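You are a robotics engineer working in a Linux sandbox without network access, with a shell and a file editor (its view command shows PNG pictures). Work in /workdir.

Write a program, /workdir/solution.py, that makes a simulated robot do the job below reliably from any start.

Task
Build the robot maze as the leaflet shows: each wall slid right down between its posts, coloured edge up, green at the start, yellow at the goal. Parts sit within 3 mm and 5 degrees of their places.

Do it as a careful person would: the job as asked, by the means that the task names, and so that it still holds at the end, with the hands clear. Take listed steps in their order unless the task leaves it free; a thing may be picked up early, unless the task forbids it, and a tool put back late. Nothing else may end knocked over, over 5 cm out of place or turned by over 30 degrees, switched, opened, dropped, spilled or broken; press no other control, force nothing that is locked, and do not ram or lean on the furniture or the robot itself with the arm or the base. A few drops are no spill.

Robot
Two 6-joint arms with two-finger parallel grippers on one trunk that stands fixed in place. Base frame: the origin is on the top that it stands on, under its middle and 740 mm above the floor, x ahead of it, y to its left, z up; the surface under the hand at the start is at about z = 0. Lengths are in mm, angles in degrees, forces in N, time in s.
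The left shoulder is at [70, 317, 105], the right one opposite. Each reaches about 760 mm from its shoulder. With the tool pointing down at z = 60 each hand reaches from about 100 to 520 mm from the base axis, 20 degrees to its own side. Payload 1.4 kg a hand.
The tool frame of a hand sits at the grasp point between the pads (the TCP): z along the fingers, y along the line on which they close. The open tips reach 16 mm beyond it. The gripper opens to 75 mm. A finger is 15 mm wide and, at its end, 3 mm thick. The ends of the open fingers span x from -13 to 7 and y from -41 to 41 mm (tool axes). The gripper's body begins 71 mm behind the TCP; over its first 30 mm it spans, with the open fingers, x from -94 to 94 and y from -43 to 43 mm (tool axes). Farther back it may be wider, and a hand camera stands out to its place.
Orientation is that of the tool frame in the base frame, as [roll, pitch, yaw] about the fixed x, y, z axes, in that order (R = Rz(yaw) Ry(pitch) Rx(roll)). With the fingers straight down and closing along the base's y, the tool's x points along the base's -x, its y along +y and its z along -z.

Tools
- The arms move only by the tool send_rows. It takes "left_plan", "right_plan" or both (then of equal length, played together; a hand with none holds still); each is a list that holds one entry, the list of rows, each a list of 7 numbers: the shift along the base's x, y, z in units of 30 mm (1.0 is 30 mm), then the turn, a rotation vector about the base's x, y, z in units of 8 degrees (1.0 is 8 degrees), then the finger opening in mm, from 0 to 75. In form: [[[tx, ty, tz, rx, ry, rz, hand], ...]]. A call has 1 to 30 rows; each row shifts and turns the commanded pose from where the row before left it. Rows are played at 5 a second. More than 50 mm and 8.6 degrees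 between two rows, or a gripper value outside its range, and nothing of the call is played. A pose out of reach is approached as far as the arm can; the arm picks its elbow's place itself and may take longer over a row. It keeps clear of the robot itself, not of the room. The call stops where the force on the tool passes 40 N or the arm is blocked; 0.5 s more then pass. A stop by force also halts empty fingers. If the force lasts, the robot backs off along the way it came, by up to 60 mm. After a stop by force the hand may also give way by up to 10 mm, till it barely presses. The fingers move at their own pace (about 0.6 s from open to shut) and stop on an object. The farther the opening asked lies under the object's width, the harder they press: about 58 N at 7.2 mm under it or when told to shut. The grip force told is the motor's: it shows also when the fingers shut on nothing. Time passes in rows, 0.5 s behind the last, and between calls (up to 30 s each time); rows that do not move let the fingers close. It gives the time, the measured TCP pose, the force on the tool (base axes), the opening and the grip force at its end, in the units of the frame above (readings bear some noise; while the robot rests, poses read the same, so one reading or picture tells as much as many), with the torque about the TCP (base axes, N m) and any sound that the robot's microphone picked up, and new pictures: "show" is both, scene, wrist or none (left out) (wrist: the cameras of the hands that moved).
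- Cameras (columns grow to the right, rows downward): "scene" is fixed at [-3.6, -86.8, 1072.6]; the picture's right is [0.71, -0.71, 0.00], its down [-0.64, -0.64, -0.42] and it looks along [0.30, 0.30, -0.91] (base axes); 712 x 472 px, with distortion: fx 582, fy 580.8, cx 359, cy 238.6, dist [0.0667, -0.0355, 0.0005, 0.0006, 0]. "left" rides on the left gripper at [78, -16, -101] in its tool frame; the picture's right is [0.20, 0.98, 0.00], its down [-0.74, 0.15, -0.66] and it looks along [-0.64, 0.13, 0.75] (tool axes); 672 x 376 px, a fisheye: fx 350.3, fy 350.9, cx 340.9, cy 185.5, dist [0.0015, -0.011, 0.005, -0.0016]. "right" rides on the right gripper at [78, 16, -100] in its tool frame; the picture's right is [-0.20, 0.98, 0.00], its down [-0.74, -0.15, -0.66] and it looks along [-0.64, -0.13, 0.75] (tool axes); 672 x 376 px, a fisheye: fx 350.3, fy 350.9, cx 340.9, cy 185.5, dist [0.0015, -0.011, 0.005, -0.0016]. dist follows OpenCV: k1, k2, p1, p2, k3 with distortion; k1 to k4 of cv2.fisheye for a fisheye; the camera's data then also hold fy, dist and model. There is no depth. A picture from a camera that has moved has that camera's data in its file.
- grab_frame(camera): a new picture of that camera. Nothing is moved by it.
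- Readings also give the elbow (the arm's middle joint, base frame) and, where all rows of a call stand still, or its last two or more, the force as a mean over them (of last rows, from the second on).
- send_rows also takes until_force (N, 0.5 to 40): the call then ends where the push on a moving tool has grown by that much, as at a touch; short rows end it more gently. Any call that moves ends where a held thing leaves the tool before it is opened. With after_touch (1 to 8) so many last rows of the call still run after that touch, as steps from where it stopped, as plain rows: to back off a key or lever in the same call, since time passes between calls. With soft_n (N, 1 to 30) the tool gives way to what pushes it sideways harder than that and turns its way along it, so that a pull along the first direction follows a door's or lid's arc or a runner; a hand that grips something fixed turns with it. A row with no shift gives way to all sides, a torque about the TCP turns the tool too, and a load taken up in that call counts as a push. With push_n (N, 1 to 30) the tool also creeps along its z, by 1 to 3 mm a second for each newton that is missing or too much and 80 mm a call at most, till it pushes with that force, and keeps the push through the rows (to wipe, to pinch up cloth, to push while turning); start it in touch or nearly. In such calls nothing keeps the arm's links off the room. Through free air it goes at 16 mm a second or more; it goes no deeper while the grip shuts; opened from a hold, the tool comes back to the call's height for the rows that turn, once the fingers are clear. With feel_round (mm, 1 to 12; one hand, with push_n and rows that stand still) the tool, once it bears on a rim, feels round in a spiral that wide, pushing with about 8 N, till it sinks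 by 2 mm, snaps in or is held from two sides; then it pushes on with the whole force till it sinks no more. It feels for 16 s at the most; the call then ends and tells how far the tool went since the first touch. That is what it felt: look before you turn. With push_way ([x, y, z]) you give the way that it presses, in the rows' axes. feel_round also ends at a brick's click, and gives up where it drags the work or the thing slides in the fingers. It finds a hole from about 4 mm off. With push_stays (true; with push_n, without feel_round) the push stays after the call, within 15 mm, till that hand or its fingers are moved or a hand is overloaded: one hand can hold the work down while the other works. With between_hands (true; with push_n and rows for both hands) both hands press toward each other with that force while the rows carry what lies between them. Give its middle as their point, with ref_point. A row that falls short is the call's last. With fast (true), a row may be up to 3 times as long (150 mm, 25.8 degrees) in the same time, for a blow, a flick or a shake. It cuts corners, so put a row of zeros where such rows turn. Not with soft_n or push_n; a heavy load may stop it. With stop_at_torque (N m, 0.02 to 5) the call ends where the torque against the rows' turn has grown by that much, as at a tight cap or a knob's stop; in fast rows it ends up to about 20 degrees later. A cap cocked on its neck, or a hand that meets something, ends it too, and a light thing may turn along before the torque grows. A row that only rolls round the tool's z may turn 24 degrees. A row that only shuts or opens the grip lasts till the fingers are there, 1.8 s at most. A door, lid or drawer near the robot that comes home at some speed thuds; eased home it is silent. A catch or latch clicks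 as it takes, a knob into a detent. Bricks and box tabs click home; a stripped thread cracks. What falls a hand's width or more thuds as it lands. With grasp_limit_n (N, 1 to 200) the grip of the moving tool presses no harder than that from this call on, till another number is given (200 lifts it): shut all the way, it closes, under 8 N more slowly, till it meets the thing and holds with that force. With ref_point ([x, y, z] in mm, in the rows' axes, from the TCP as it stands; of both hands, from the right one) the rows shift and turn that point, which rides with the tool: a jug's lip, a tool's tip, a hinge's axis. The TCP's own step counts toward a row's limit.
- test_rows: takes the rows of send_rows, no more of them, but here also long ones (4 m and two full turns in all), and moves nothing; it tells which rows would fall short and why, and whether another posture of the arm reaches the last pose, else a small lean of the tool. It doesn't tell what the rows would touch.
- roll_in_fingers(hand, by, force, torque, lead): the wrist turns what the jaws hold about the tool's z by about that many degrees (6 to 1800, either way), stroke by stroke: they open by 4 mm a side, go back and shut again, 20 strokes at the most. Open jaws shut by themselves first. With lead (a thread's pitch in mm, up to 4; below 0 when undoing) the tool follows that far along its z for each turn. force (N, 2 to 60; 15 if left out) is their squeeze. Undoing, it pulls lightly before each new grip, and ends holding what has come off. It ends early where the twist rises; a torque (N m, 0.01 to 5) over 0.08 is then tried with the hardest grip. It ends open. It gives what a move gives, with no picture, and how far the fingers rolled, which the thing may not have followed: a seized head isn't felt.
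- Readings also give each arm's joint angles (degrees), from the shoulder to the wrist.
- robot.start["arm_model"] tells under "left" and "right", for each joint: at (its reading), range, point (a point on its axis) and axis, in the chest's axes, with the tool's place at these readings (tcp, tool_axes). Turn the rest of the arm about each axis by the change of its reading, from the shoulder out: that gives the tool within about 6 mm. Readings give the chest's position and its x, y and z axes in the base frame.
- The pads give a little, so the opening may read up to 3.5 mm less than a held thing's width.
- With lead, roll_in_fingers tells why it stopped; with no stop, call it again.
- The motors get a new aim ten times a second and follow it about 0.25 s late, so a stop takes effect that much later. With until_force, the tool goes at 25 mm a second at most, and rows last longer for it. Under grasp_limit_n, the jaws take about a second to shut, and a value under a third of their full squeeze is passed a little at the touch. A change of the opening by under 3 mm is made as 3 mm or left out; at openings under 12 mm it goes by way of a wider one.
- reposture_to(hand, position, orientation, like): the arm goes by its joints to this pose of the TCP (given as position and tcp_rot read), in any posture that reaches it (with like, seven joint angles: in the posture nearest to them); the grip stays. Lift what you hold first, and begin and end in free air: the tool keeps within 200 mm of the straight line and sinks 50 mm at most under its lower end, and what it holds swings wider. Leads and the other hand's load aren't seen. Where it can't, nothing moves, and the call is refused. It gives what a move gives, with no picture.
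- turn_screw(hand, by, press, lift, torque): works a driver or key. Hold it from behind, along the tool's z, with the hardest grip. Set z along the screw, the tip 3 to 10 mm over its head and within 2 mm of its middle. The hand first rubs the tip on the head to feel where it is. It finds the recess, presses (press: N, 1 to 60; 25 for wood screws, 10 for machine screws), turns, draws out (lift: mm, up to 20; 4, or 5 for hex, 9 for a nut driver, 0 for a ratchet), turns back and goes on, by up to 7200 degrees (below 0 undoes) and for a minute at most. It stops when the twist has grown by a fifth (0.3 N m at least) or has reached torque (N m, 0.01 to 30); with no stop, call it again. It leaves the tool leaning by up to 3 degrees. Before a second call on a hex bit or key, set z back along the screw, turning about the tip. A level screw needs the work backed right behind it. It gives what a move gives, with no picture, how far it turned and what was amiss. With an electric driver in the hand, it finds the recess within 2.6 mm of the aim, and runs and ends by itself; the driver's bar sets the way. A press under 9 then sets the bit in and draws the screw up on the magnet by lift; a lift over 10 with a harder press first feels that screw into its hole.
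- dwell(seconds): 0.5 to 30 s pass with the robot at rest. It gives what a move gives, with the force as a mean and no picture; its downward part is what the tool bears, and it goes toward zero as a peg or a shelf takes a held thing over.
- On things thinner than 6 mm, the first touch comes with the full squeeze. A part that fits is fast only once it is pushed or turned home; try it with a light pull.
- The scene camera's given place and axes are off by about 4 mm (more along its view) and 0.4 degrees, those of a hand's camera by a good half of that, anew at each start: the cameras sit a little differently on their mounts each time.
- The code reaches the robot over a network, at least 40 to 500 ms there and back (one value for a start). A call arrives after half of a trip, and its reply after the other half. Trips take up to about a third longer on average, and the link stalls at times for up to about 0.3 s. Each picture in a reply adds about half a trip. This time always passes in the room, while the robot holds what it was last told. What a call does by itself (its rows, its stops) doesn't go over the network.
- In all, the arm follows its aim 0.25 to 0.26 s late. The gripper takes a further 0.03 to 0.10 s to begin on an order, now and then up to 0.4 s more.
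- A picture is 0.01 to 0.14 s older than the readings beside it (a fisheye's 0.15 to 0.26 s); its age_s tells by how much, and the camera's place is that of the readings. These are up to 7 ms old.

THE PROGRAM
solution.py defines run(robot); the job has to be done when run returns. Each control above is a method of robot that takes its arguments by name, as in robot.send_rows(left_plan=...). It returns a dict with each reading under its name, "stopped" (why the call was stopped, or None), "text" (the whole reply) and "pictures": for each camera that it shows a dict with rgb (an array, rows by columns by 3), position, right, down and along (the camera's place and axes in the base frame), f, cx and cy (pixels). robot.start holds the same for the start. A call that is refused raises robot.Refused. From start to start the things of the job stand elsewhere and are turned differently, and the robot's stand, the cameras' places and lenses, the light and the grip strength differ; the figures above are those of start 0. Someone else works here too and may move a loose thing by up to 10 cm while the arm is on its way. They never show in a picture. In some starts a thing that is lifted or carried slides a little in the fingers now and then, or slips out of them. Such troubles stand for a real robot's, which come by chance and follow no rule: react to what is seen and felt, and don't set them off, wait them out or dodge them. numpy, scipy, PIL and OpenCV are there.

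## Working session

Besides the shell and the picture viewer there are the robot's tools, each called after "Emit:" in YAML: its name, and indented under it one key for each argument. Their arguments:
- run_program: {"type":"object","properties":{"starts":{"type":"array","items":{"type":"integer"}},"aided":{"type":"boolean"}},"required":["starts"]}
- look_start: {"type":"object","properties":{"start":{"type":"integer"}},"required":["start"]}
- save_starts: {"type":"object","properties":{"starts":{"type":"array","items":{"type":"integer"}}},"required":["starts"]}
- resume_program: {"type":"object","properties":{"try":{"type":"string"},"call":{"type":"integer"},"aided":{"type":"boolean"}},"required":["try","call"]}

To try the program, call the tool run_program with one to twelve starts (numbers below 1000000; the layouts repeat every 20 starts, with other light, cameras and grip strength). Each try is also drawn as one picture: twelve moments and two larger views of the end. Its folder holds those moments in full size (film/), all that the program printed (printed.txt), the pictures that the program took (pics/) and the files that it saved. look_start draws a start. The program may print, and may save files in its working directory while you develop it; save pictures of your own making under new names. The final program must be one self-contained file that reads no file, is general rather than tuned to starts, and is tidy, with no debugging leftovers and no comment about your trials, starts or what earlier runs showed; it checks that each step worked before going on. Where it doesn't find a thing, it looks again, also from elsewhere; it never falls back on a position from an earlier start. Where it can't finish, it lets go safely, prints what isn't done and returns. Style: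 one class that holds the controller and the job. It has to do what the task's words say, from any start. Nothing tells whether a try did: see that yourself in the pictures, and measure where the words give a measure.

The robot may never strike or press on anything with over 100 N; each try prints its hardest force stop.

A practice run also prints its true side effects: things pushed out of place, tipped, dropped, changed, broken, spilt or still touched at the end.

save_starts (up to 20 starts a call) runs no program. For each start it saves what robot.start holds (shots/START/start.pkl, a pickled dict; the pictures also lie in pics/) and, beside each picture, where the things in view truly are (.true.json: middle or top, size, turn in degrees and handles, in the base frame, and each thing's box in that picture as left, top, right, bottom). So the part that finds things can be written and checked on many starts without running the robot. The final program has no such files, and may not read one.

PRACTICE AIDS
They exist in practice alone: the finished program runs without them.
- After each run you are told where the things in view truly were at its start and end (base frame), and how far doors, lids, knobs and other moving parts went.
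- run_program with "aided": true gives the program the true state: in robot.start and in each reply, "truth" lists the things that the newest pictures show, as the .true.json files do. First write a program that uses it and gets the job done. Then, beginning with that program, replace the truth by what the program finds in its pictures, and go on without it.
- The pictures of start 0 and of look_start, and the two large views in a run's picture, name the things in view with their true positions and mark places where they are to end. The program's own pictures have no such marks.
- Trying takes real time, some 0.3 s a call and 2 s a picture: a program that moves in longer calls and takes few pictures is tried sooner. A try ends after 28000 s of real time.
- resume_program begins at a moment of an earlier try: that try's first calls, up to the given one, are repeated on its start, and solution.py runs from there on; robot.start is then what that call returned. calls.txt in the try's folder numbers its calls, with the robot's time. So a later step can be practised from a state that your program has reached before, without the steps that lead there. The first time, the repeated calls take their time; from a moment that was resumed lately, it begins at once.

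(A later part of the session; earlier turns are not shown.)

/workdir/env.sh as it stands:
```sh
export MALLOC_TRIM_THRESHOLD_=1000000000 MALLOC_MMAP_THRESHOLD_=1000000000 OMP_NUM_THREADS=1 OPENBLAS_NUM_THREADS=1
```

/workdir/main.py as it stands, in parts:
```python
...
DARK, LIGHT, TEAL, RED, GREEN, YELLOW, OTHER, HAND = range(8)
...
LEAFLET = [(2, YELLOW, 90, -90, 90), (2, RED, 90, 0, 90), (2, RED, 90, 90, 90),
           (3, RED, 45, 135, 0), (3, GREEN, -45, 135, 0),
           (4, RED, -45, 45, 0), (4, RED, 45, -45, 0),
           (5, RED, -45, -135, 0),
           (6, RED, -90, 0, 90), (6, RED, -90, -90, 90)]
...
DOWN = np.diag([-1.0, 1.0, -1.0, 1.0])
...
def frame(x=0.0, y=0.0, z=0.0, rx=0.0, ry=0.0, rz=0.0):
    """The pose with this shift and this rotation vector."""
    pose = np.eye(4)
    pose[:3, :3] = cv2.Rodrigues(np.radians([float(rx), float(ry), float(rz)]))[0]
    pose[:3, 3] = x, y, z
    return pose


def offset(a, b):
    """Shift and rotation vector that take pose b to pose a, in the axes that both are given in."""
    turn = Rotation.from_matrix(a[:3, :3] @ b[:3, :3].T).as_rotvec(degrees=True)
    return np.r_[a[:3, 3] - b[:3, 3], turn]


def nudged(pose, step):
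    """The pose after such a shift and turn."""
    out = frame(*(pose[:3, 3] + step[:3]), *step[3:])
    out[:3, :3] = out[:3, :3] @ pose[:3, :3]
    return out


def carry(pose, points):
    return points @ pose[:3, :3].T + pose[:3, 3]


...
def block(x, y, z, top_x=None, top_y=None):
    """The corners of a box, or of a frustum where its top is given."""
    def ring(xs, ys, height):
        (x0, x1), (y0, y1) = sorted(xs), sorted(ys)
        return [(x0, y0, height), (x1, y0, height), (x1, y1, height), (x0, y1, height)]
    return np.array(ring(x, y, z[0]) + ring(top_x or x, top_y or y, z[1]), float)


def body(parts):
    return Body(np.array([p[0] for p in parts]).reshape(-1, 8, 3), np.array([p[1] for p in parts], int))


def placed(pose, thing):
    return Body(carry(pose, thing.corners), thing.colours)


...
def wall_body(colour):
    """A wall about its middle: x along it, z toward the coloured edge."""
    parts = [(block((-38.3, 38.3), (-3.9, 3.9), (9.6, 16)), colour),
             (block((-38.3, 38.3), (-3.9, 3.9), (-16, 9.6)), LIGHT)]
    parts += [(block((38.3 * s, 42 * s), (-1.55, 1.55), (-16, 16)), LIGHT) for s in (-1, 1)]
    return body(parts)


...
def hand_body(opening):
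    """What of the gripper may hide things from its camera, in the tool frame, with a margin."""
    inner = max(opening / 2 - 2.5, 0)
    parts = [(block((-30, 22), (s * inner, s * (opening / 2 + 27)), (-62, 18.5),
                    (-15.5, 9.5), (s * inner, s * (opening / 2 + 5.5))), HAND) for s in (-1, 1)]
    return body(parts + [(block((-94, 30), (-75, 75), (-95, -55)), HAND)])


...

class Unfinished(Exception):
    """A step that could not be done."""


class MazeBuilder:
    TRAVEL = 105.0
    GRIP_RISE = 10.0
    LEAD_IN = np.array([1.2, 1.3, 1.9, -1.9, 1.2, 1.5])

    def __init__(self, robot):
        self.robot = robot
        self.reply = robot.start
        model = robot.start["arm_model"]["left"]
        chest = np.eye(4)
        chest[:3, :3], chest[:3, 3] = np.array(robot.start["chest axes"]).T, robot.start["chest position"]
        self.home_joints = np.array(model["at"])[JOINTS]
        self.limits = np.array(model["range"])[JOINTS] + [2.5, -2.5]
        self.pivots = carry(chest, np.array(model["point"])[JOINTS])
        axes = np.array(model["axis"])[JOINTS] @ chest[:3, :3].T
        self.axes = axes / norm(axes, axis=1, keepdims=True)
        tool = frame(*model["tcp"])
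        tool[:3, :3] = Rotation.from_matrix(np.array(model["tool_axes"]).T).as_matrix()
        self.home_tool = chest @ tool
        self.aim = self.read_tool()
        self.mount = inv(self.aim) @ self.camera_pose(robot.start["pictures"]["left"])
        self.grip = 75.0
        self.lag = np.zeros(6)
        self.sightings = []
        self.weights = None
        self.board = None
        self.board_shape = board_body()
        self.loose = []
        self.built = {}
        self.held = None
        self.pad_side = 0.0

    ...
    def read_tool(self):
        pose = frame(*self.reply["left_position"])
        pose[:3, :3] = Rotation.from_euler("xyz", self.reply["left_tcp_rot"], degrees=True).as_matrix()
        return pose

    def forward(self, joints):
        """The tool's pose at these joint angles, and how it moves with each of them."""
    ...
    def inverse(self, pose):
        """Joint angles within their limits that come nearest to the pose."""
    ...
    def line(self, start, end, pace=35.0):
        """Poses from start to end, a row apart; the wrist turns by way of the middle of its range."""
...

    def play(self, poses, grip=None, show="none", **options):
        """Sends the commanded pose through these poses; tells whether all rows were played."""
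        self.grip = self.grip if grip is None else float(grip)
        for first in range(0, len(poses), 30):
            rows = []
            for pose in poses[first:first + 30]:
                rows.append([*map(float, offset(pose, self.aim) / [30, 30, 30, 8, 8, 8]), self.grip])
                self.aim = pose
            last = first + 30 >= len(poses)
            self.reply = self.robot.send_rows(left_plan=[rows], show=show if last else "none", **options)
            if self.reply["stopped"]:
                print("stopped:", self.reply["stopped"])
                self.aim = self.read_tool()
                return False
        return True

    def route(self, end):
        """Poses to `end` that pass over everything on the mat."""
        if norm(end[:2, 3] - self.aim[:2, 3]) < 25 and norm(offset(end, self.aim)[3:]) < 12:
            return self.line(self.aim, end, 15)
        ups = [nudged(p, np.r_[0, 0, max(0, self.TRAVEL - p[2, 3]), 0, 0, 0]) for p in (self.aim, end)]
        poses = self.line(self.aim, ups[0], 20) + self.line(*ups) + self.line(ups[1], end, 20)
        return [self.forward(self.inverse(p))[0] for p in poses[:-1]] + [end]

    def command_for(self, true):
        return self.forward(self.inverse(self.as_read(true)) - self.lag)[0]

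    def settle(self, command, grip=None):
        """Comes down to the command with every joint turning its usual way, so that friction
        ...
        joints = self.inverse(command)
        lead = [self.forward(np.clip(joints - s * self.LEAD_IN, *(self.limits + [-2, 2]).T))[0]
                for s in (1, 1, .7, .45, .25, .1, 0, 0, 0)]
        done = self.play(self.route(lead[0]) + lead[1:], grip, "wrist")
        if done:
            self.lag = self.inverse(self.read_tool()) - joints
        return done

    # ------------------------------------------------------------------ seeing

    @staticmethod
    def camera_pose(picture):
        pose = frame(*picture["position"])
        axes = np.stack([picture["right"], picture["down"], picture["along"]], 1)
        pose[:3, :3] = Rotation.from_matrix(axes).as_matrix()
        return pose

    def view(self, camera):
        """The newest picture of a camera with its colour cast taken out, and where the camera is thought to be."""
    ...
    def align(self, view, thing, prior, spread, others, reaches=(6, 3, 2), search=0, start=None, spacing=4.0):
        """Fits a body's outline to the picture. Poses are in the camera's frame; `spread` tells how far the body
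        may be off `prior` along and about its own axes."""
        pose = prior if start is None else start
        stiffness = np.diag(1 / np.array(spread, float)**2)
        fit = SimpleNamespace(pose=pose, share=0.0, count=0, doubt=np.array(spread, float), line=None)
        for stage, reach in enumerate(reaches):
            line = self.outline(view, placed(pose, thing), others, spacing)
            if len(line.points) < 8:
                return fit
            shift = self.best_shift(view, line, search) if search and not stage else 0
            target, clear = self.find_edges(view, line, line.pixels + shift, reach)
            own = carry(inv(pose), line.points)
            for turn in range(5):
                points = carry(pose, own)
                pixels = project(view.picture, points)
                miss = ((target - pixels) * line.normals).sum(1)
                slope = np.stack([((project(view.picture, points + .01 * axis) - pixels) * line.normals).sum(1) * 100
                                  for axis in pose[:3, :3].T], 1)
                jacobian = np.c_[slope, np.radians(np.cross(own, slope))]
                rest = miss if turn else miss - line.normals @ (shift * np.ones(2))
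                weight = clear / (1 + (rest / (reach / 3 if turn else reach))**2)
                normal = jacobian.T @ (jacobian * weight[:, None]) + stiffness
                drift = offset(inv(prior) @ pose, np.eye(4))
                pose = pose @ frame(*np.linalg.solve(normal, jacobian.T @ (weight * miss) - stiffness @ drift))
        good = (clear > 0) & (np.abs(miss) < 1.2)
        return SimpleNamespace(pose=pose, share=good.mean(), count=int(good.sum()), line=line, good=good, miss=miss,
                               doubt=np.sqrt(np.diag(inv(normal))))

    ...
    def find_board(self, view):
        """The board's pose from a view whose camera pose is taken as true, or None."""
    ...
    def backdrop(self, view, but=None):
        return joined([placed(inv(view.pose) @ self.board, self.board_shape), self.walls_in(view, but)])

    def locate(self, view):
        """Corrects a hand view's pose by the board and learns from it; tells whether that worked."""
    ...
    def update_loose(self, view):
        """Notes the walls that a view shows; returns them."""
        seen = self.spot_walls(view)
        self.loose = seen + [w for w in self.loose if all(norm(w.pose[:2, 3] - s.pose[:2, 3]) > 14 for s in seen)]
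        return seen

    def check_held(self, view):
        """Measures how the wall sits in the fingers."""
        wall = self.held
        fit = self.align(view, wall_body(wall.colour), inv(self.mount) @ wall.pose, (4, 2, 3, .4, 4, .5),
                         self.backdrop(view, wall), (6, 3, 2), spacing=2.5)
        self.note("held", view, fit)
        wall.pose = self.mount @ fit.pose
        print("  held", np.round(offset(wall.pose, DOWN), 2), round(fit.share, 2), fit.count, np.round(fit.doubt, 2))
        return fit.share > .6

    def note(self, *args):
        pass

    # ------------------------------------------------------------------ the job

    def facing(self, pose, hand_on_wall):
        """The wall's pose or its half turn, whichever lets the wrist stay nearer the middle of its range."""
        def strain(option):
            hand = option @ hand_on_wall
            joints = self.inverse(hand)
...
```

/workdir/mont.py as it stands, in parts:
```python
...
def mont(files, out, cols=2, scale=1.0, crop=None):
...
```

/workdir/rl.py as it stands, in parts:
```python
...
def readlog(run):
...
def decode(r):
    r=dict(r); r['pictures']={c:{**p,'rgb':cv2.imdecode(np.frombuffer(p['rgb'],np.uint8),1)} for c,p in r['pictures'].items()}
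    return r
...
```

View /workdir/tmp/a.png

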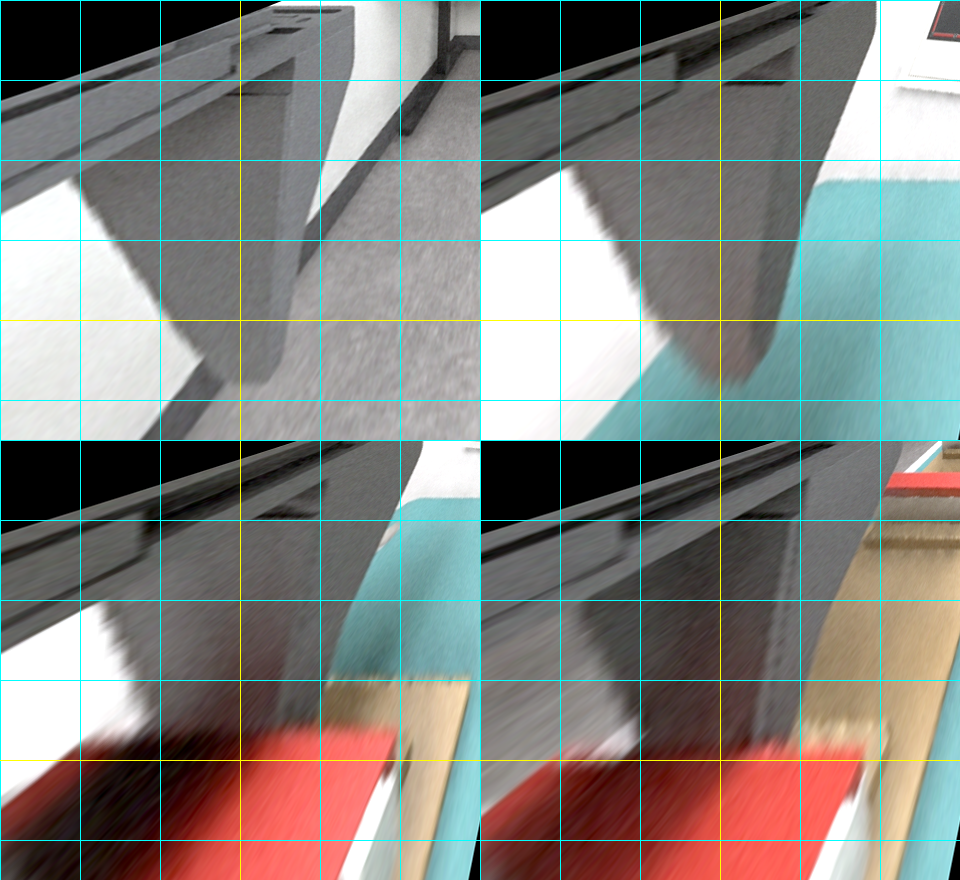

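```bash
cd /workdir && source env.sh && cat > t_lag.py <<'E'
import sys; from rl import *; from mont import mont
import main as M; from main import *
np.set_printoptions(suppress=True,linewidth=200,precision=2)
L=readlog(sys.argv[1])
class R: pass
r=R(); r.start=decode(L[0][2])
b=MazeBuilder(r)
cmd=b.read_tool()
for i,(n,kw,rep) in enumerate(L):
    if n!='send_rows': continue
    rows=np.array(kw['left_plan'][0])
    for row in rows: cmd=nudged(cmd,row[:6]*[30,30,30,8,8,8])
    b.reply=rep; rd=b.read_tool()
    if rep['stopped']: cmd=rd
    if int(sys.argv[2])<=i<=int(sys.argv[3]): print(i,len(rows),'pos',rd[:3,3],'cart',offset(rd,cmd),'lag',b.inverse(rd)-b.inverse(cmd), 'STOP' if rep['stopped'] else '')
E
python t_lag.py 5 1 70; cat > t_reach.py <<'E'
import sys; from rl import *
from main import *
np.set_printoptions(suppress=True,linewidth=200,precision=1)
L=readlog('5')
class R: pass
r=R(); r.start=decode(L[0][2])
b=MazeBuilder(r)
print(b.limits.T)
for bx in (280,):
    P=[(bx+x,280+y,t) for _,c,x,y,t in LEAFLET]+[(bx+dx,y,90) for dx in (-92,92) for y in (54,506)]
    for x,y,t in P:
        for tt in (t,t+180):
            out=[]
            for z in (44,105):
                p=frame(x,y,z,rz=tt)@DOWN; j=b.inverse(p); out.append((j,round(norm(offset(b.forward(j)[0],p)),1)))
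            print(x,y,tt,*out[0],*out[1])
E
python t_reach.py
```

```text
1 21 pos [283.8 288.4 145. ] cart [ 0.2   0.17  3.   -0.3  -0.5  -0.03] lag [-0.21 -0.38 -0.4   0.26 -0.28 -0.24] 
2 12 pos [310.8 338.1 110.7] cart [ 0.13  1.07  3.13 -0.18 -0.73 -0.23] lag [-0.33 -0.63 -0.15  0.09 -0.29 -0.55] 
3 16 pos [307.  215.5 111.3] cart [-0.45 -0.37  4.27 -0.69 -0.29 -0.43] lag [-0.15 -0.62 -0.39  0.5  -0.54 -0.57] 
4 28 pos [285.5 493.3  88.2] cart [ 0.43 -0.86  5.07  0.27 -0.72 -0.37] lag [ 0.02 -0.82 -0.2   0.33 -0.35 -0.35] 
5 10 pos [283.9 510.8  64. ] cart [ 0.92  0.25  5.09  0.45 -0.58 -0.14] lag [ 0.03 -0.72 -0.33  0.33 -0.15 -0.11] 
6 10 pos [282.7 509.7  63.9] cart [ 0.87  0.49  3.88  0.07 -0.47 -0.15] lag [-0.08 -0.29 -0.54  0.48 -0.31 -0.23] 
7 6 pos [283.  512.5  32.5] cart [ 0.98 -0.4   5.03  0.16 -0.28 -0.1 ] lag [ 0.13 -0.57 -0.48  0.74 -0.11  0.03] 
8 4 pos [282.7 512.8  32.2] cart [ 0.68 -0.1   4.73  0.16 -0.28 -0.1 ] lag [ 0.05 -0.54 -0.45  0.68 -0.11 -0.04] 
9 5 pos [282.8 511.4  34.8] cart [  0.78  -1.5  -37.67  -1.02   0.64   0.1 ] lag [ 0.17  3.03  5.07 -6.92 -0.18  0.27] 
10 30 pos [283.7 513.1  32.7] cart [0. 0. 0. 0. 0. 0.] lag [0. 0. 0. 0. 0. 0.] STOP
12 30 pos [283.9 513.6  33. ] cart [0. 0. 0. 0. 0. 0.] lag [0. 0. 0. 0. 0. 0.] STOP
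14 30 pos [284.1 513.5  33. ] cart [0. 0. 0. 0. 0. 0.] lag [0. 0. 0. 0. 0. 0.] STOP
16 30 pos [287.5 513.8  34.1] cart [0. 0. 0. 0. 0. 0.] lag [0. 0. 0. 0. 0. 0.] STOP
18 30 pos [292.2 519.   43.5] cart [0. 0. 0. 0. 0. 0.] lag [0. 0. 0. 0. 0. 0.] STOP
20 5 pos [298.  504.4  42. ] cart [ 0.91 -1.51 -1.42 -0.79  0.48  0.47] lag [ 0.11  0.8  -0.58  0.69 -0.27  0.56] 
21 30 pos [316.1 428.1  38.6] cart [-17.63  20.38  -4.23   5.79   5.46   0.1 ] lag [-0.78  1.25  0.4   1.27  7.43 -0.03] 
22 30 pos [363.5 319.3  41.2] cart [-6.87  9.77 -1.04  5.24  0.94 -0.34] lag [ 0.9  -0.21  1.45  0.04  5.15  0.81] 
23 30 pos [398.7 204.3  38.3] cart [-8.31 -7.05 -3.35  2.13 -0.83  0.75] lag [ 2.37 -0.57  2.07 -1.27  2.21  3.18] 
24 11 pos [409.  182.2  36.2] cart [-7.78 -2.96  0.71  2.35 -1.19  1.15] lag [ 1.92 -0.92  1.77 -0.7   2.56  3.14] 
25 2 pos [407.4 179.9  36.9] cart [-9.38 -5.26 -4.59  2.55 -1.1   0.66] lag [ 2.42 -0.66  2.65 -1.67  2.7   3.15] 
26 2 pos [408.5 177.6  38. ] cart [-8.28 -7.56 -3.49  2.24 -1.3   0.45] lag [ 2.58 -0.62  2.26 -1.64  2.52  3.09] 
27 5 pos [409.4 178.9  75.6] cart [ -7.38  -6.26 -10.89   2.55  -0.61   0.39] lag [ 2.34  0.03  3.   -2.29  2.48  2.8 ] 
28 14 pos [414.2  56.3  83. ] cart [-5.65 -8.14  1.86  1.25 -1.59  0.07] lag [ 1.98 -0.43  0.53 -0.61  2.01  2.01] 
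29 9 pos [421.2  53.7  65.1] cart [-4.29 -8.74  1.5   1.3  -1.74 -0.18] lag [ 1.97 -0.28  0.31 -0.73  2.12  1.75] 
30 6 pos [420.6  48.1  31.9] cart [-3.9  -9.68  1.67  1.26 -1.8   0.01] lag [ 2.01 -0.05 -0.14 -0.58  2.13  1.98] 
31 4 pos [420.3  48.2  31.7] cart [-4.2  -9.58  1.47  1.36 -1.7  -0.1 ] lag [ 2.04  0.03 -0.21 -0.44  2.15  1.9 ] 
32 5 pos [418.5  49.7  72.1] cart [-6.   -8.08 -3.13  1.66 -1.31 -0.13] lag [ 2.03 -0.19  1.26 -1.2   2.14  1.88] 
33 18 pos [414.7 273.9  70.2] cart [-4.93 -8.74 -0.1   1.54 -1.71 -0.14] lag [ 2.34 -2.09  3.11 -2.56  1.83  2.18] 
34 10 pos [421.  275.4  69. ] cart [-5.41 -9.39 -1.31  1.5  -1.84  0.12] lag [ 2.38 -2.22  3.64 -3.06  1.79  2.49] 
35 5 pos [421.  276.   57.5] cart [-5.5  -8.93  0.29  1.7  -1.8   0.09] lag [ 2.4  -2.2   3.31 -2.67  1.98  2.49] 
36 10 pos [421.1 276.5  35.7] cart [-5.57 -8.68  7.41  1.81 -2.    0.34] lag [ 2.43 -2.7   2.45 -1.5   2.12  2.76] 
37 2 pos [421.  276.4  36. ] cart [-5.67 -8.78  1.71  1.81 -2.01  0.24] lag [ 2.45 -2.38  3.33 -2.7   2.12  2.68] 
38 2 pos [420.9 276.9  36.2] cart [-5.77 -8.28  1.91  1.81 -2.    0.34] lag [ 2.37 -2.42  3.33 -2.66  2.12  2.7 ] 
39 6 pos [418.7 277.1  66.8] cart [ -7.97  -8.08 -12.49   2.13  -0.41   0.3 ] lag [ 2.41 -1.06  4.69 -3.76  2.14  2.73] 
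40 30 pos [406.3 499.5  97.6] cart [-7.39 -8.28 -1.16 -1.86  1.16 -0.22] lag [ 0.01 -0.73  1.87  0.92 -0.79 -0.23] 
41 5 pos [408.7 497.6  91.1] cart [-6.71 -8.19  0.45 -2.1   0.93 -0.18] lag [-0.07 -0.56  1.3   1.28 -1.14 -0.28] 
42 10 pos [422.5 505.2  66.3] cart [-6.34 -7.87 -0.13 -2.48  0.75 -0.11] lag [-0.24 -0.28  0.87  1.46 -1.61 -0.28] 
43 10 pos [422.1 504.1  66.5] cart [-5.35 -8.75 -1.33 -2.22  1.02 -0.12] lag [ 0.07 -0.11  0.79  1.42 -1.24  0.  ] 
44 6 pos [423.  508.2  38.8] cart [-3.67 -9.49  3.99 -1.68  0.8   0.04] lag [ 0.38 -0.53  0.19  1.95 -0.89  0.47] 
45 4 pos [421.3 508.1  38.2] cart [-5.37 -9.59  3.39 -1.78  1.   -0.05] lag [ 0.29 -0.62  0.49  1.97 -0.86  0.27] 
46 5 pos [420.3 506.6  72. ] cart [ -6.37 -11.09  -7.81  -2.27   1.71  -0.05] lag [ 0.37 -0.12  2.27  0.54 -0.85  0.36] 
47 15 pos [425.1 364.8  82.7] cart [-5.03 -8.52  1.83 -2.24  0.6  -0.14] lag [ 0.15 -0.46  0.66  1.07 -1.93  0.07] 
48 10 pos [420.6 367.2  76.9] cart [-5.33 -8.5  -0.72 -2.53  1.09  0.09] lag [ 0.06  0.04  0.52  1.25 -2.07  0.21] 
49 5 pos [421.1 367.3  66.5] cart [-4.85 -8.49  2.84 -2.28  0.86  0.1 ] lag [ 0.16 -0.25  0.06  1.7  -1.9   0.32] 
50 9 pos [421.  367.1  41.9] cart [-5.   -8.82  5.17 -2.29  1.23  0.11] lag [ 0.24 -0.14 -0.65  2.65 -1.8   0.42] 
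51 2 pos [420.8 367.1  42.2] cart [-5.2  -8.82 -0.53 -2.29  1.23  0.11] lag [ 0.24  0.14  0.29  1.44 -1.8   0.41] 
52 2 pos [420.7 367.1  41.9] cart [-5.3  -8.82 -0.83 -2.19  1.32  0.11] lag [ 0.29  0.18  0.27  1.47 -1.67  0.45] 
53 6 pos [418.4 366.3  76.7] cart [ -7.6   -9.62 -11.03  -2.57   2.43   0.21] lag [ 0.28  0.89  1.65  0.55 -1.69  0.53] 
54 15 pos [372.3 494.7  93.6] cart [-5.97 -8.87  1.84 -1.75  0.57  0.27] lag [ 0.04 -0.94  1.21  1.25 -1.02  0.35] 
55 10 pos [376.3 505.9  66.8] cart [-5.84 -8.4   1.51 -1.87  0.79 -0.03] lag [ 0.01 -0.54  0.77  1.56 -0.96  0.01] 
56 10 pos [376.5 505.5  67. ] cart [-4.45 -8.12  0.85 -2.02  0.87 -0.  ] lag [ 0.08 -0.08  0.23  1.79 -1.03  0.11] 
57 10 pos [373.3 504.7  64.5] cart [-6.28 -8.81 -2.17 -2.24  1.08  0.18] lag [-0.04 -0.15  1.05  1.35 -1.06  0.19] 
58 10 pos [375.6 505.   70. ] cart [-6.29 -8.83 -0.3  -2.08  0.98  0.27] lag [-0.01 -0.41  0.97  1.5  -1.    0.3 ] 
59 6 pos [379.3 510.4  43.4] cart [-4.89 -8.14  3.57 -1.84  0.78  0.34] lag [ 0.06 -0.5   0.2   2.06 -0.92  0.45] 
60 4 pos [376.7 509.3  42.4] cart [-7.49 -9.24  2.57 -2.02  1.38  0.36] lag [ 0.04 -0.51  0.46  2.4  -0.68  0.43] 
61 5 pos [377.2 508.1  73.7] cart [ -6.99 -10.44 -11.13  -2.6    2.1    0.26] lag [ 0.22  0.55  2.04  0.67 -0.69  0.51] 
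62 23 pos [377.2 412.8  80.1] cart [-5.13 -9.    0.95  1.13  1.24  0.15] lag [ 1.65 -0.9   1.37  0.42  1.4   1.84] 
63 10 pos [373.8 415.7  81.5] cart [-5.58 -9.44 -0.72  1.17  1.61  0.34] lag [ 1.78 -0.8   1.5   0.34  1.7   2.07] 
64 10 pos [376.2 416.   85.6] cart [-5.37 -9.65  0.65  1.18  1.3  -0.07] lag [ 1.8  -1.09  1.59  0.29  1.57  1.7 ] 
65 9 pos [376.  416.7  83.7] cart [-5.13 -9.18  0.35  1.12  1.37  0.39] lag [ 1.66 -0.9   1.44  0.34  1.5   2.05] 
66 5 pos [375.8 416.4  72.1] cart [-5.23 -9.38  1.97  1.08  1.44  0.52] lag [ 1.66 -0.87  1.05  0.78  1.48  2.19] 
67 10 pos [375.9 416.6  48. ] cart [-4.95 -9.    7.    1.2   1.38  0.56] lag [ 1.66 -1.11  0.23  1.75  1.58  2.23] 
68 2 pos [375.7 416.4  48.4] cart [-5.15 -9.2   1.4   1.2   1.48  0.46] lag [ 1.71 -0.8   1.1   0.67  1.61  2.17] 
69 2 pos [375.1 416.1  46.8] cart [-5.75 -9.5  -0.2   1.11  1.78  0.45] lag [ 1.72 -0.57  1.19  0.66  1.61  2.19] 
70 5 pos [374.3 415.3  82. ] cart [ -6.55 -10.3  -10.     0.72   2.99   0.45] lag [ 1.8   0.5   2.09 -0.05  1.61  2.27] 
[[-145.5  -85.5    4.5  -85.5    4.5 -115.5]
 [ 170.5  115.5  172.5   85.5  175.5  115.5]]
370 190 90 [ 12.   12.5 109.4  58.1  90.  102. ] 0.0 [ 12.    9.9  98.3  71.8  90.  102. ] 0.0
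370 190 270 [ 26.4  18.6 101.5  59.9  90.  -63.6] 0.0 [ 26.4  16.3  90.4  73.3  90.  -63.6] 0.0
370 280 90 [ -4.4  11.2 110.9  57.8  90.   85.6] 0.0 [-4.4  8.6 99.9 71.5 90.  85.6] 0.0
370 280 270 [ 11.6  12.4 109.5  58.1  90.  -78.4] 0.0 [ 11.6   9.8  98.4  71.7  90.  -78.4] 0.0
370 370 90 [-20.2  15.3 105.9  58.9  90.   69.8] 0.0 [-20.2  12.8  94.8  72.4  90.   69.8] 0.0
370 370 270 [ -4.8  11.3 110.8  57.9  90.  -94.8] 0.0 [ -4.8   8.7  99.8  71.5  90.  -94.8] 0.0
325 415 0 [-20.4  15.2 106.   58.8  90.  -20.4] 0.0 [-20.4  12.7  95.   72.3  90.  -20.4] 0.0
325 415 180 [-42.4   2.4 123.9  56.2  77.2 115.5] 31.2 [-42.4  -1.2 113.1  70.6  77.2 115.5] 31.2
235 415 0 [-27.7  -2.2 125.6  56.7  90.  -27.7] 0.0 [-27.7  -5.2 114.1  71.1  90.  -27.7] 0.0
235 415 180 [-54.3 -17.6 139.7  58.6  81.7 115.5] 17.6 [-54.3 -20.5 127.5  73.7  81.7 115.5] 17.6
235 325 0 [ -6.5  -8.3 131.   57.3  90.   -6.5] 0.0 [ -6.5 -11.2 119.2  72.   90.   -6.5] 0.0
235 325 180 [-48.4 -31.6 150.2  63.9  72.6 115.5] 35.5 [-48.4 -33.7 137.1  79.1  72.6 115.5] 35.5
325 235 0 [ 11.9  12.2 109.7  58.1  90.   11.9] 0.0 [11.9  9.6 98.6 71.7 90.  11.9] 0.0
325 235 180 [  37.5   -0.9  128.6   56.3  106.8 -115.5] 39.5 [  37.5   -4.9  117.9   71.1  106.8 -115.5] 39.5
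235 145 0 [ 35.3   2.3 121.   56.7  90.   35.3] 0.0 [ 35.3  -0.6 109.8  70.9  90.   35.3] 0.0
235 145 180 [  57.1  -10.9  134.2   57.1   95.4 -115.5] 11.9 [  57.1  -14.   122.3   72.    95.4 -115.5] 11.9
190 280 90 [-10.5 -30.9 145.5  65.5  90.   79.5] 0.0 [-10.5 -31.9 132.   79.9  90.   79.5] 0.0
190 280 270 [ 26.2 -27.3 143.7  63.6  90.  -63.8] 0.0 [ 26.2 -28.8 130.5  78.3  90.  -63.8] 0.0
190 190 90 [ 26.  -27.  143.7  63.3  89.5 115.5] 1.0 [ 26.  -28.5 130.5  78.1  89.5 115.5] 1.0
190 190 270 [ 49.8 -12.8 134.6  58.2  90.  -40.2] 0.0 [ 49.8 -15.5 122.4  73.   90.  -40.2] 0.0
188 54 90 [ 44.1  -0.5 126.4  55.9  78.7 115.5] 26.9 [ 44.1  -4.  115.4  70.5  78.7 115.5] 26.9
188 54 270 [ 66.2  12.5 109.4  58.1  90.  -23.8] 0.0 [ 66.2   9.9  98.3  71.8  90.  -23.8] 0.0
188 506 90 [-62.9   5.  118.2  56.9  90.   27.1] 0.0 [-62.9   2.1 107.   70.9  90.   27.1] 0.0
188 506 270 [ -39.    -8.9  133.6   56.5   99.4 -115.5] 21.1 [ -39.   -12.3  122.    71.4   99.4 -115.5] 21.1
372 54 90 [ 31.1  24.9  93.1  62.2  87.7 115.5] 6.8 [ 31.1  23.1  81.7  75.4  87.7 115.5] 6.8
372 54 270 [ 42.9  36.2  75.2  68.6  90.  -47.1] 0.0 [ 42.9  36.   61.7  82.3  90.  -47.1] 0.0
372 506 90 [-38.7  30.1  84.9  65.   90.   51.3] 0.0 [-38.7  28.9  72.7  78.4  90.   51.3] 0.0
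372 506 270 [ -26.9   19.9   99.7   60.3   90.6 -115.5] 1.8 [ -26.9   17.8   88.6   73.6   90.6 -115.5] 1.8
```

```bash
cd /workdir && cp main.py main_v1.py && python - <<'E'
s=open('main.py').read()
def rep(a,b,n=1):
    global s
    assert s.count(a)>=1,a
    s=s.replace(a,b)
rep('''(block((-38.3, 38.3), (-3.9, 3.9), (9.6, 16)), colour),
             (block((-38.3, 38.3), (-3.9, 3.9), (-16, 9.6)), LIGHT)]''','''(block((-38.3, 38.3), (-4, 4), (9.6, 16)), colour),
             (block((-38.3, 38.3), (-4, 4), (-16, 9.6)), LIGHT)]''')
rep("block((-30, 22), (s * inner","block((-62, 20), (s * inner")
rep("(-15.5, 9.5), (s * inner","(-11, 10), (s * inner")
rep('''class Unfinished(Exception):
    """A step that could not be done."""


''','')
rep("GRIP_RISE = 10.0","GRIP_RISE = 14.0")
rep("[1.2, 1.3, 1.9, -1.9, 1.2, 1.5]","[1.5, 2.0, 3.0, -3.0, 1.5, 1.8]")
rep("        self.lag = np.zeros(6)\n","")
a=s.index("    def play(self"); b=s.index("    def route(self")
s=s[:a]+'''    def play(self, poses, grip=None, show="none", **options):
        """Sends the hand through these poses; a stop raises an error."""
        self.grip = self.grip if grip is None else float(grip)
        for first in range(0, len(poses), 30):
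            rows, aim = [], self.aim
            for pose in poses[first:first + 30]:
                rows.append([*map(float, offset(pose, aim) / [30, 30, 30, 8, 8, 8]), self.grip])
                aim = pose
            last = first + 30 >= len(poses)
            self.reply = self.robot.send_rows(left_plan=[rows], show=show if last else "none", **options)
            self.aim = aim
            if self.reply["stopped"]:
                self.aim = self.read_tool()
                raise RuntimeError(self.reply["stopped"])

    def rise(self, by, **options):
        self.play(self.line(self.aim, nudged(self.aim, np.r_[0, 0, by, 0, 0, 0]), 9), **options)

'''+s[b:]
a=s.index("    def command_for(self"); b=s.index("    # ------------------------------------------------------------------ seeing")
s=s[:a]+'''    def settle(self, target, grip=None):
        """Comes down to a reading with every joint turning its usual way, so that friction leaves the same lag
        each time; from then on, moves count from where the hand came to rest."""
        joints = self.inverse(target)
        lead = [self.forward(np.clip(joints - s * self.LEAD_IN, *(self.limits + [-2, 2]).T))[0]
                for s in (1, 1, .7, .45, .25, .1, 0, 0, 0)]
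        self.play(self.route(lead[0]) + lead[1:], grip, "wrist")
        self.aim = self.read_tool()

'''+s[b:]
# dilation
rep('''        stiffness = np.diag(1 / np.array(spread, float)**2)
''','''        stiffness, bleed = np.diag(1 / np.r_[spread, .6]**2), 0.0
''')
rep('''            own = carry(inv(pose), line.points)
''','''            own = carry(inv(pose), line.points)
            outward = (line.sides >= RED) * (line.sides <= YELLOW) @ [1.0, -1.0]
''')
rep("miss = ((target - pixels) * line.normals).sum(1)","miss = ((target - pixels) * line.normals).sum(1) - bleed * outward")
rep("np.c_[slope, np.radians(np.cross(own, slope))]","np.c_[slope, np.radians(np.cross(own, slope)), outward]")
rep('''                drift = offset(inv(prior) @ pose, np.eye(4))
                pose = pose @ frame(*np.linalg.solve(normal, jacobian.T @ (weight * miss) - stiffness @ drift))
''','''                drift = np.r_[offset(inv(prior) @ pose, np.eye(4)), bleed]
                step = np.linalg.solve(normal, jacobian.T @ (weight * miss) - stiffness @ drift)
                pose, bleed = pose @ frame(*step[:6]), bleed + step[6]
''')
rep("doubt=np.sqrt(np.diag(inv(normal))))","doubt=np.sqrt(np.diag(inv(normal)))[:6], bleed=bleed)")
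a=s.index("    def check_held(self"); b=s.index("    def note(self")
s=s[:a]+'''    def check_held(self, view):
        """Measures how the wall sits in the fingers, from its two ends."""
        wall = self.held
        prior, best = inv(self.mount) @ wall.pose, None
        near = inv(wall.pose)[0, 3] - 13
        sleeve = body([(block((near, 33), (-9, 9), (-17, 17)), HAND)])
        bare = SimpleNamespace(**{**vars(view), "gripper": placed(prior, sleeve)})
        for spread, search, reaches in (((3, 1.5, 3, .4, 3, .5), 0, (5, 3, 2)), ((8, 2, 8, .4, 10, .5), 20, (14, 8, 5, 3, 2))):
            fit = self.align(bare, wall_body(wall.colour), prior, spread, self.backdrop(view, wall), reaches, search, spacing=2.0)
            best = fit if best is None or fit.share > best.share else best
            if best.share > .8:
                break
        self.note("held", view, best)
        print("  held", np.round(offset(self.mount @ best.pose, DOWN), 2), round(best.share, 2), best.count, np.round(best.doubt, 2), round(getattr(best, "bleed", 0), 2))
        if best.share > .6:
            wall.pose = self.mount @ best.pose
        return best.share > .6

'''+s[b:]
open('main.py','w').write(s)
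E
source env.sh; cat > t_held.py <<'E'
import sys; from rl import *; from mont import mont
import main as M; from main import *
np.set_printoptions(suppress=True,linewidth=200,precision=2)
L=readlog('5')
class R: pass
r=R(); r.start=decode(L[0][2])
b=MazeBuilder(r)
v=b.view('scene'); b.board=b.find_board(v); b.update_loose(v)
for i in (1,2,3):
    b.reply=decode(L[i][2]); v=b.view('left'); b.locate(v)
ims=[]
def draw(v,fit,crop=(280,0,440,270),s=3):
    im=(np.clip(v.image,0,1)*255).astype(np.uint8)[...,::-1].copy()
    im=cv2.resize(im[crop[1]:crop[3],crop[0]:crop[2]],None,fx=s,fy=s,interpolation=cv2.INTER_CUBIC)
    for p,g in zip(fit.line.pixels,fit.good):
        q=((p-crop[:2]+.5)*s-.5)
        cv2.circle(im,tuple(np.round(q).astype(int)),1,(255,255,0) if g else (255,0,255),-1)
    return im
b.note=lambda k,v,f: ims.append(draw(v,f)) if k=='held' else None
for k,idx,z in ((1,(31,33,34,35,36),10),(2,(45,47,48,49,50),14),(3,(60,62,65,66,67),18),(4,(74,76,77),10)):
    st,c,x,y,t=LEAFLET[k]
    b.held=SimpleNamespace(colour=c,pose=inv(frame(z=z)@DOWN))
    for i in idx:
        b.reply=decode(L[i][2]); v=b.view('left')
        if i!=idx[0]: b.locate(v)
        b.check_held(v)
        slot=b.board@frame(x,y,16,rz=t)
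        if i==idx[-1]: print('   slot',offset(inv(slot)@v.pose@inv(b.mount)@b.held.pose,np.eye(4)))
    b.built[k]=SimpleNamespace(colour=c,pose=slot)
mont(ims[:4],'tmp/a.png',4,1)
E
python t_held.py
```

```text
  held [ 1.08 -0.15  8.62  0.    1.42  0.12] 0.78 31 [2.44 0.62 2.84 0.4  2.05 0.41] -0.11
  held [ 0.17  0.25 10.23  0.27 -0.65  0.32] 0.91 155 [0.23 0.11 0.44 0.16 0.25 0.18] -0.05
  held [ 0.1   0.24 10.35  0.29 -0.7   0.4 ] 0.92 155 [0.23 0.11 0.42 0.16 0.25 0.19] -0.03
  held [ 0.49  0.2   9.89  0.3  -0.37  0.29] 0.9 137 [0.42 0.12 0.59 0.18 0.4  0.18] -0.1
  held [ 0.58  0.23  9.76  0.28 -0.27  0.24] 0.89 108 [0.97 0.21 1.24 0.27 0.79 0.29] -0.04
   slot [   0.2     0.07    0.92    2.02   -0.26 -179.75]
  held [-3.24  0.27 14.86  0.01 -0.42  0.27] 0.81 43 [1.63 0.43 2.06 0.4  1.4  0.3 ] -0.04
  held [-2.71  0.41 14.14  0.   -0.26  0.11] 0.93 127 [0.32 0.16 0.55 0.18 0.32 0.27] -0.36
  held [-2.79  0.42 14.23 -0.01 -0.25  0.11] 0.96 132 [0.28 0.14 0.54 0.18 0.29 0.23] -0.28
  held [-2.53  0.36 13.93  0.03 -0.01  0.06] 0.94 117 [0.47 0.16 0.69 0.2  0.44 0.27] -0.32
  held [-2.46  0.31 13.85  0.1  -0.03  0.18] 0.9 82 [1.14 0.21 1.43 0.27 0.87 0.27] -0.36
   slot [-0.63 -0.3   0.09  0.19 -0.18 -0.22]
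  held [-1.56  0.7  19.84 -0.06 -1.64  0.1 ] 0.84 85 [1.05 0.32 1.55 0.39 0.98 0.35] -0.35
  held [-0.64  0.27 22.05  0.09 -1.63  0.24] 0.93 133 [0.28 0.16 0.65 0.18 0.33 0.27] -0.15
  held [-0.76  0.2  22.29  0.19 -1.67  0.42] 0.92 135 [0.28 0.13 0.68 0.18 0.33 0.2 ] -0.18
  held [-0.46  0.17 21.98  0.17 -1.41  0.33] 0.91 107 [0.45 0.13 0.82 0.23 0.54 0.21] -0.3
  held [-0.6   0.24 21.93  0.29 -1.59  0.27] 0.9 101 [0.99 0.21 1.43 0.26 0.95 0.28] -0.19
   slot [0.17 0.03 0.29 0.17 0.32 0.29]
  held [-0.48  0.23  9.68  0.02 -0.59  0.28] 0.84 51 [1.   0.31 1.29 0.4  0.92 0.26] -0.12
  held [-0.85  0.29 10.08  0.37 -0.92  0.32] 0.92 127 [0.37 0.14 0.57 0.19 0.36 0.23] -0.0
  held [-0.63  0.21  9.76  0.28 -0.8   0.41] 0.89 144 [0.28 0.13 0.63 0.17 0.31 0.19] -0.08
   slot [-1.14  1.16 36.73  0.02  0.35 -0.38]
```

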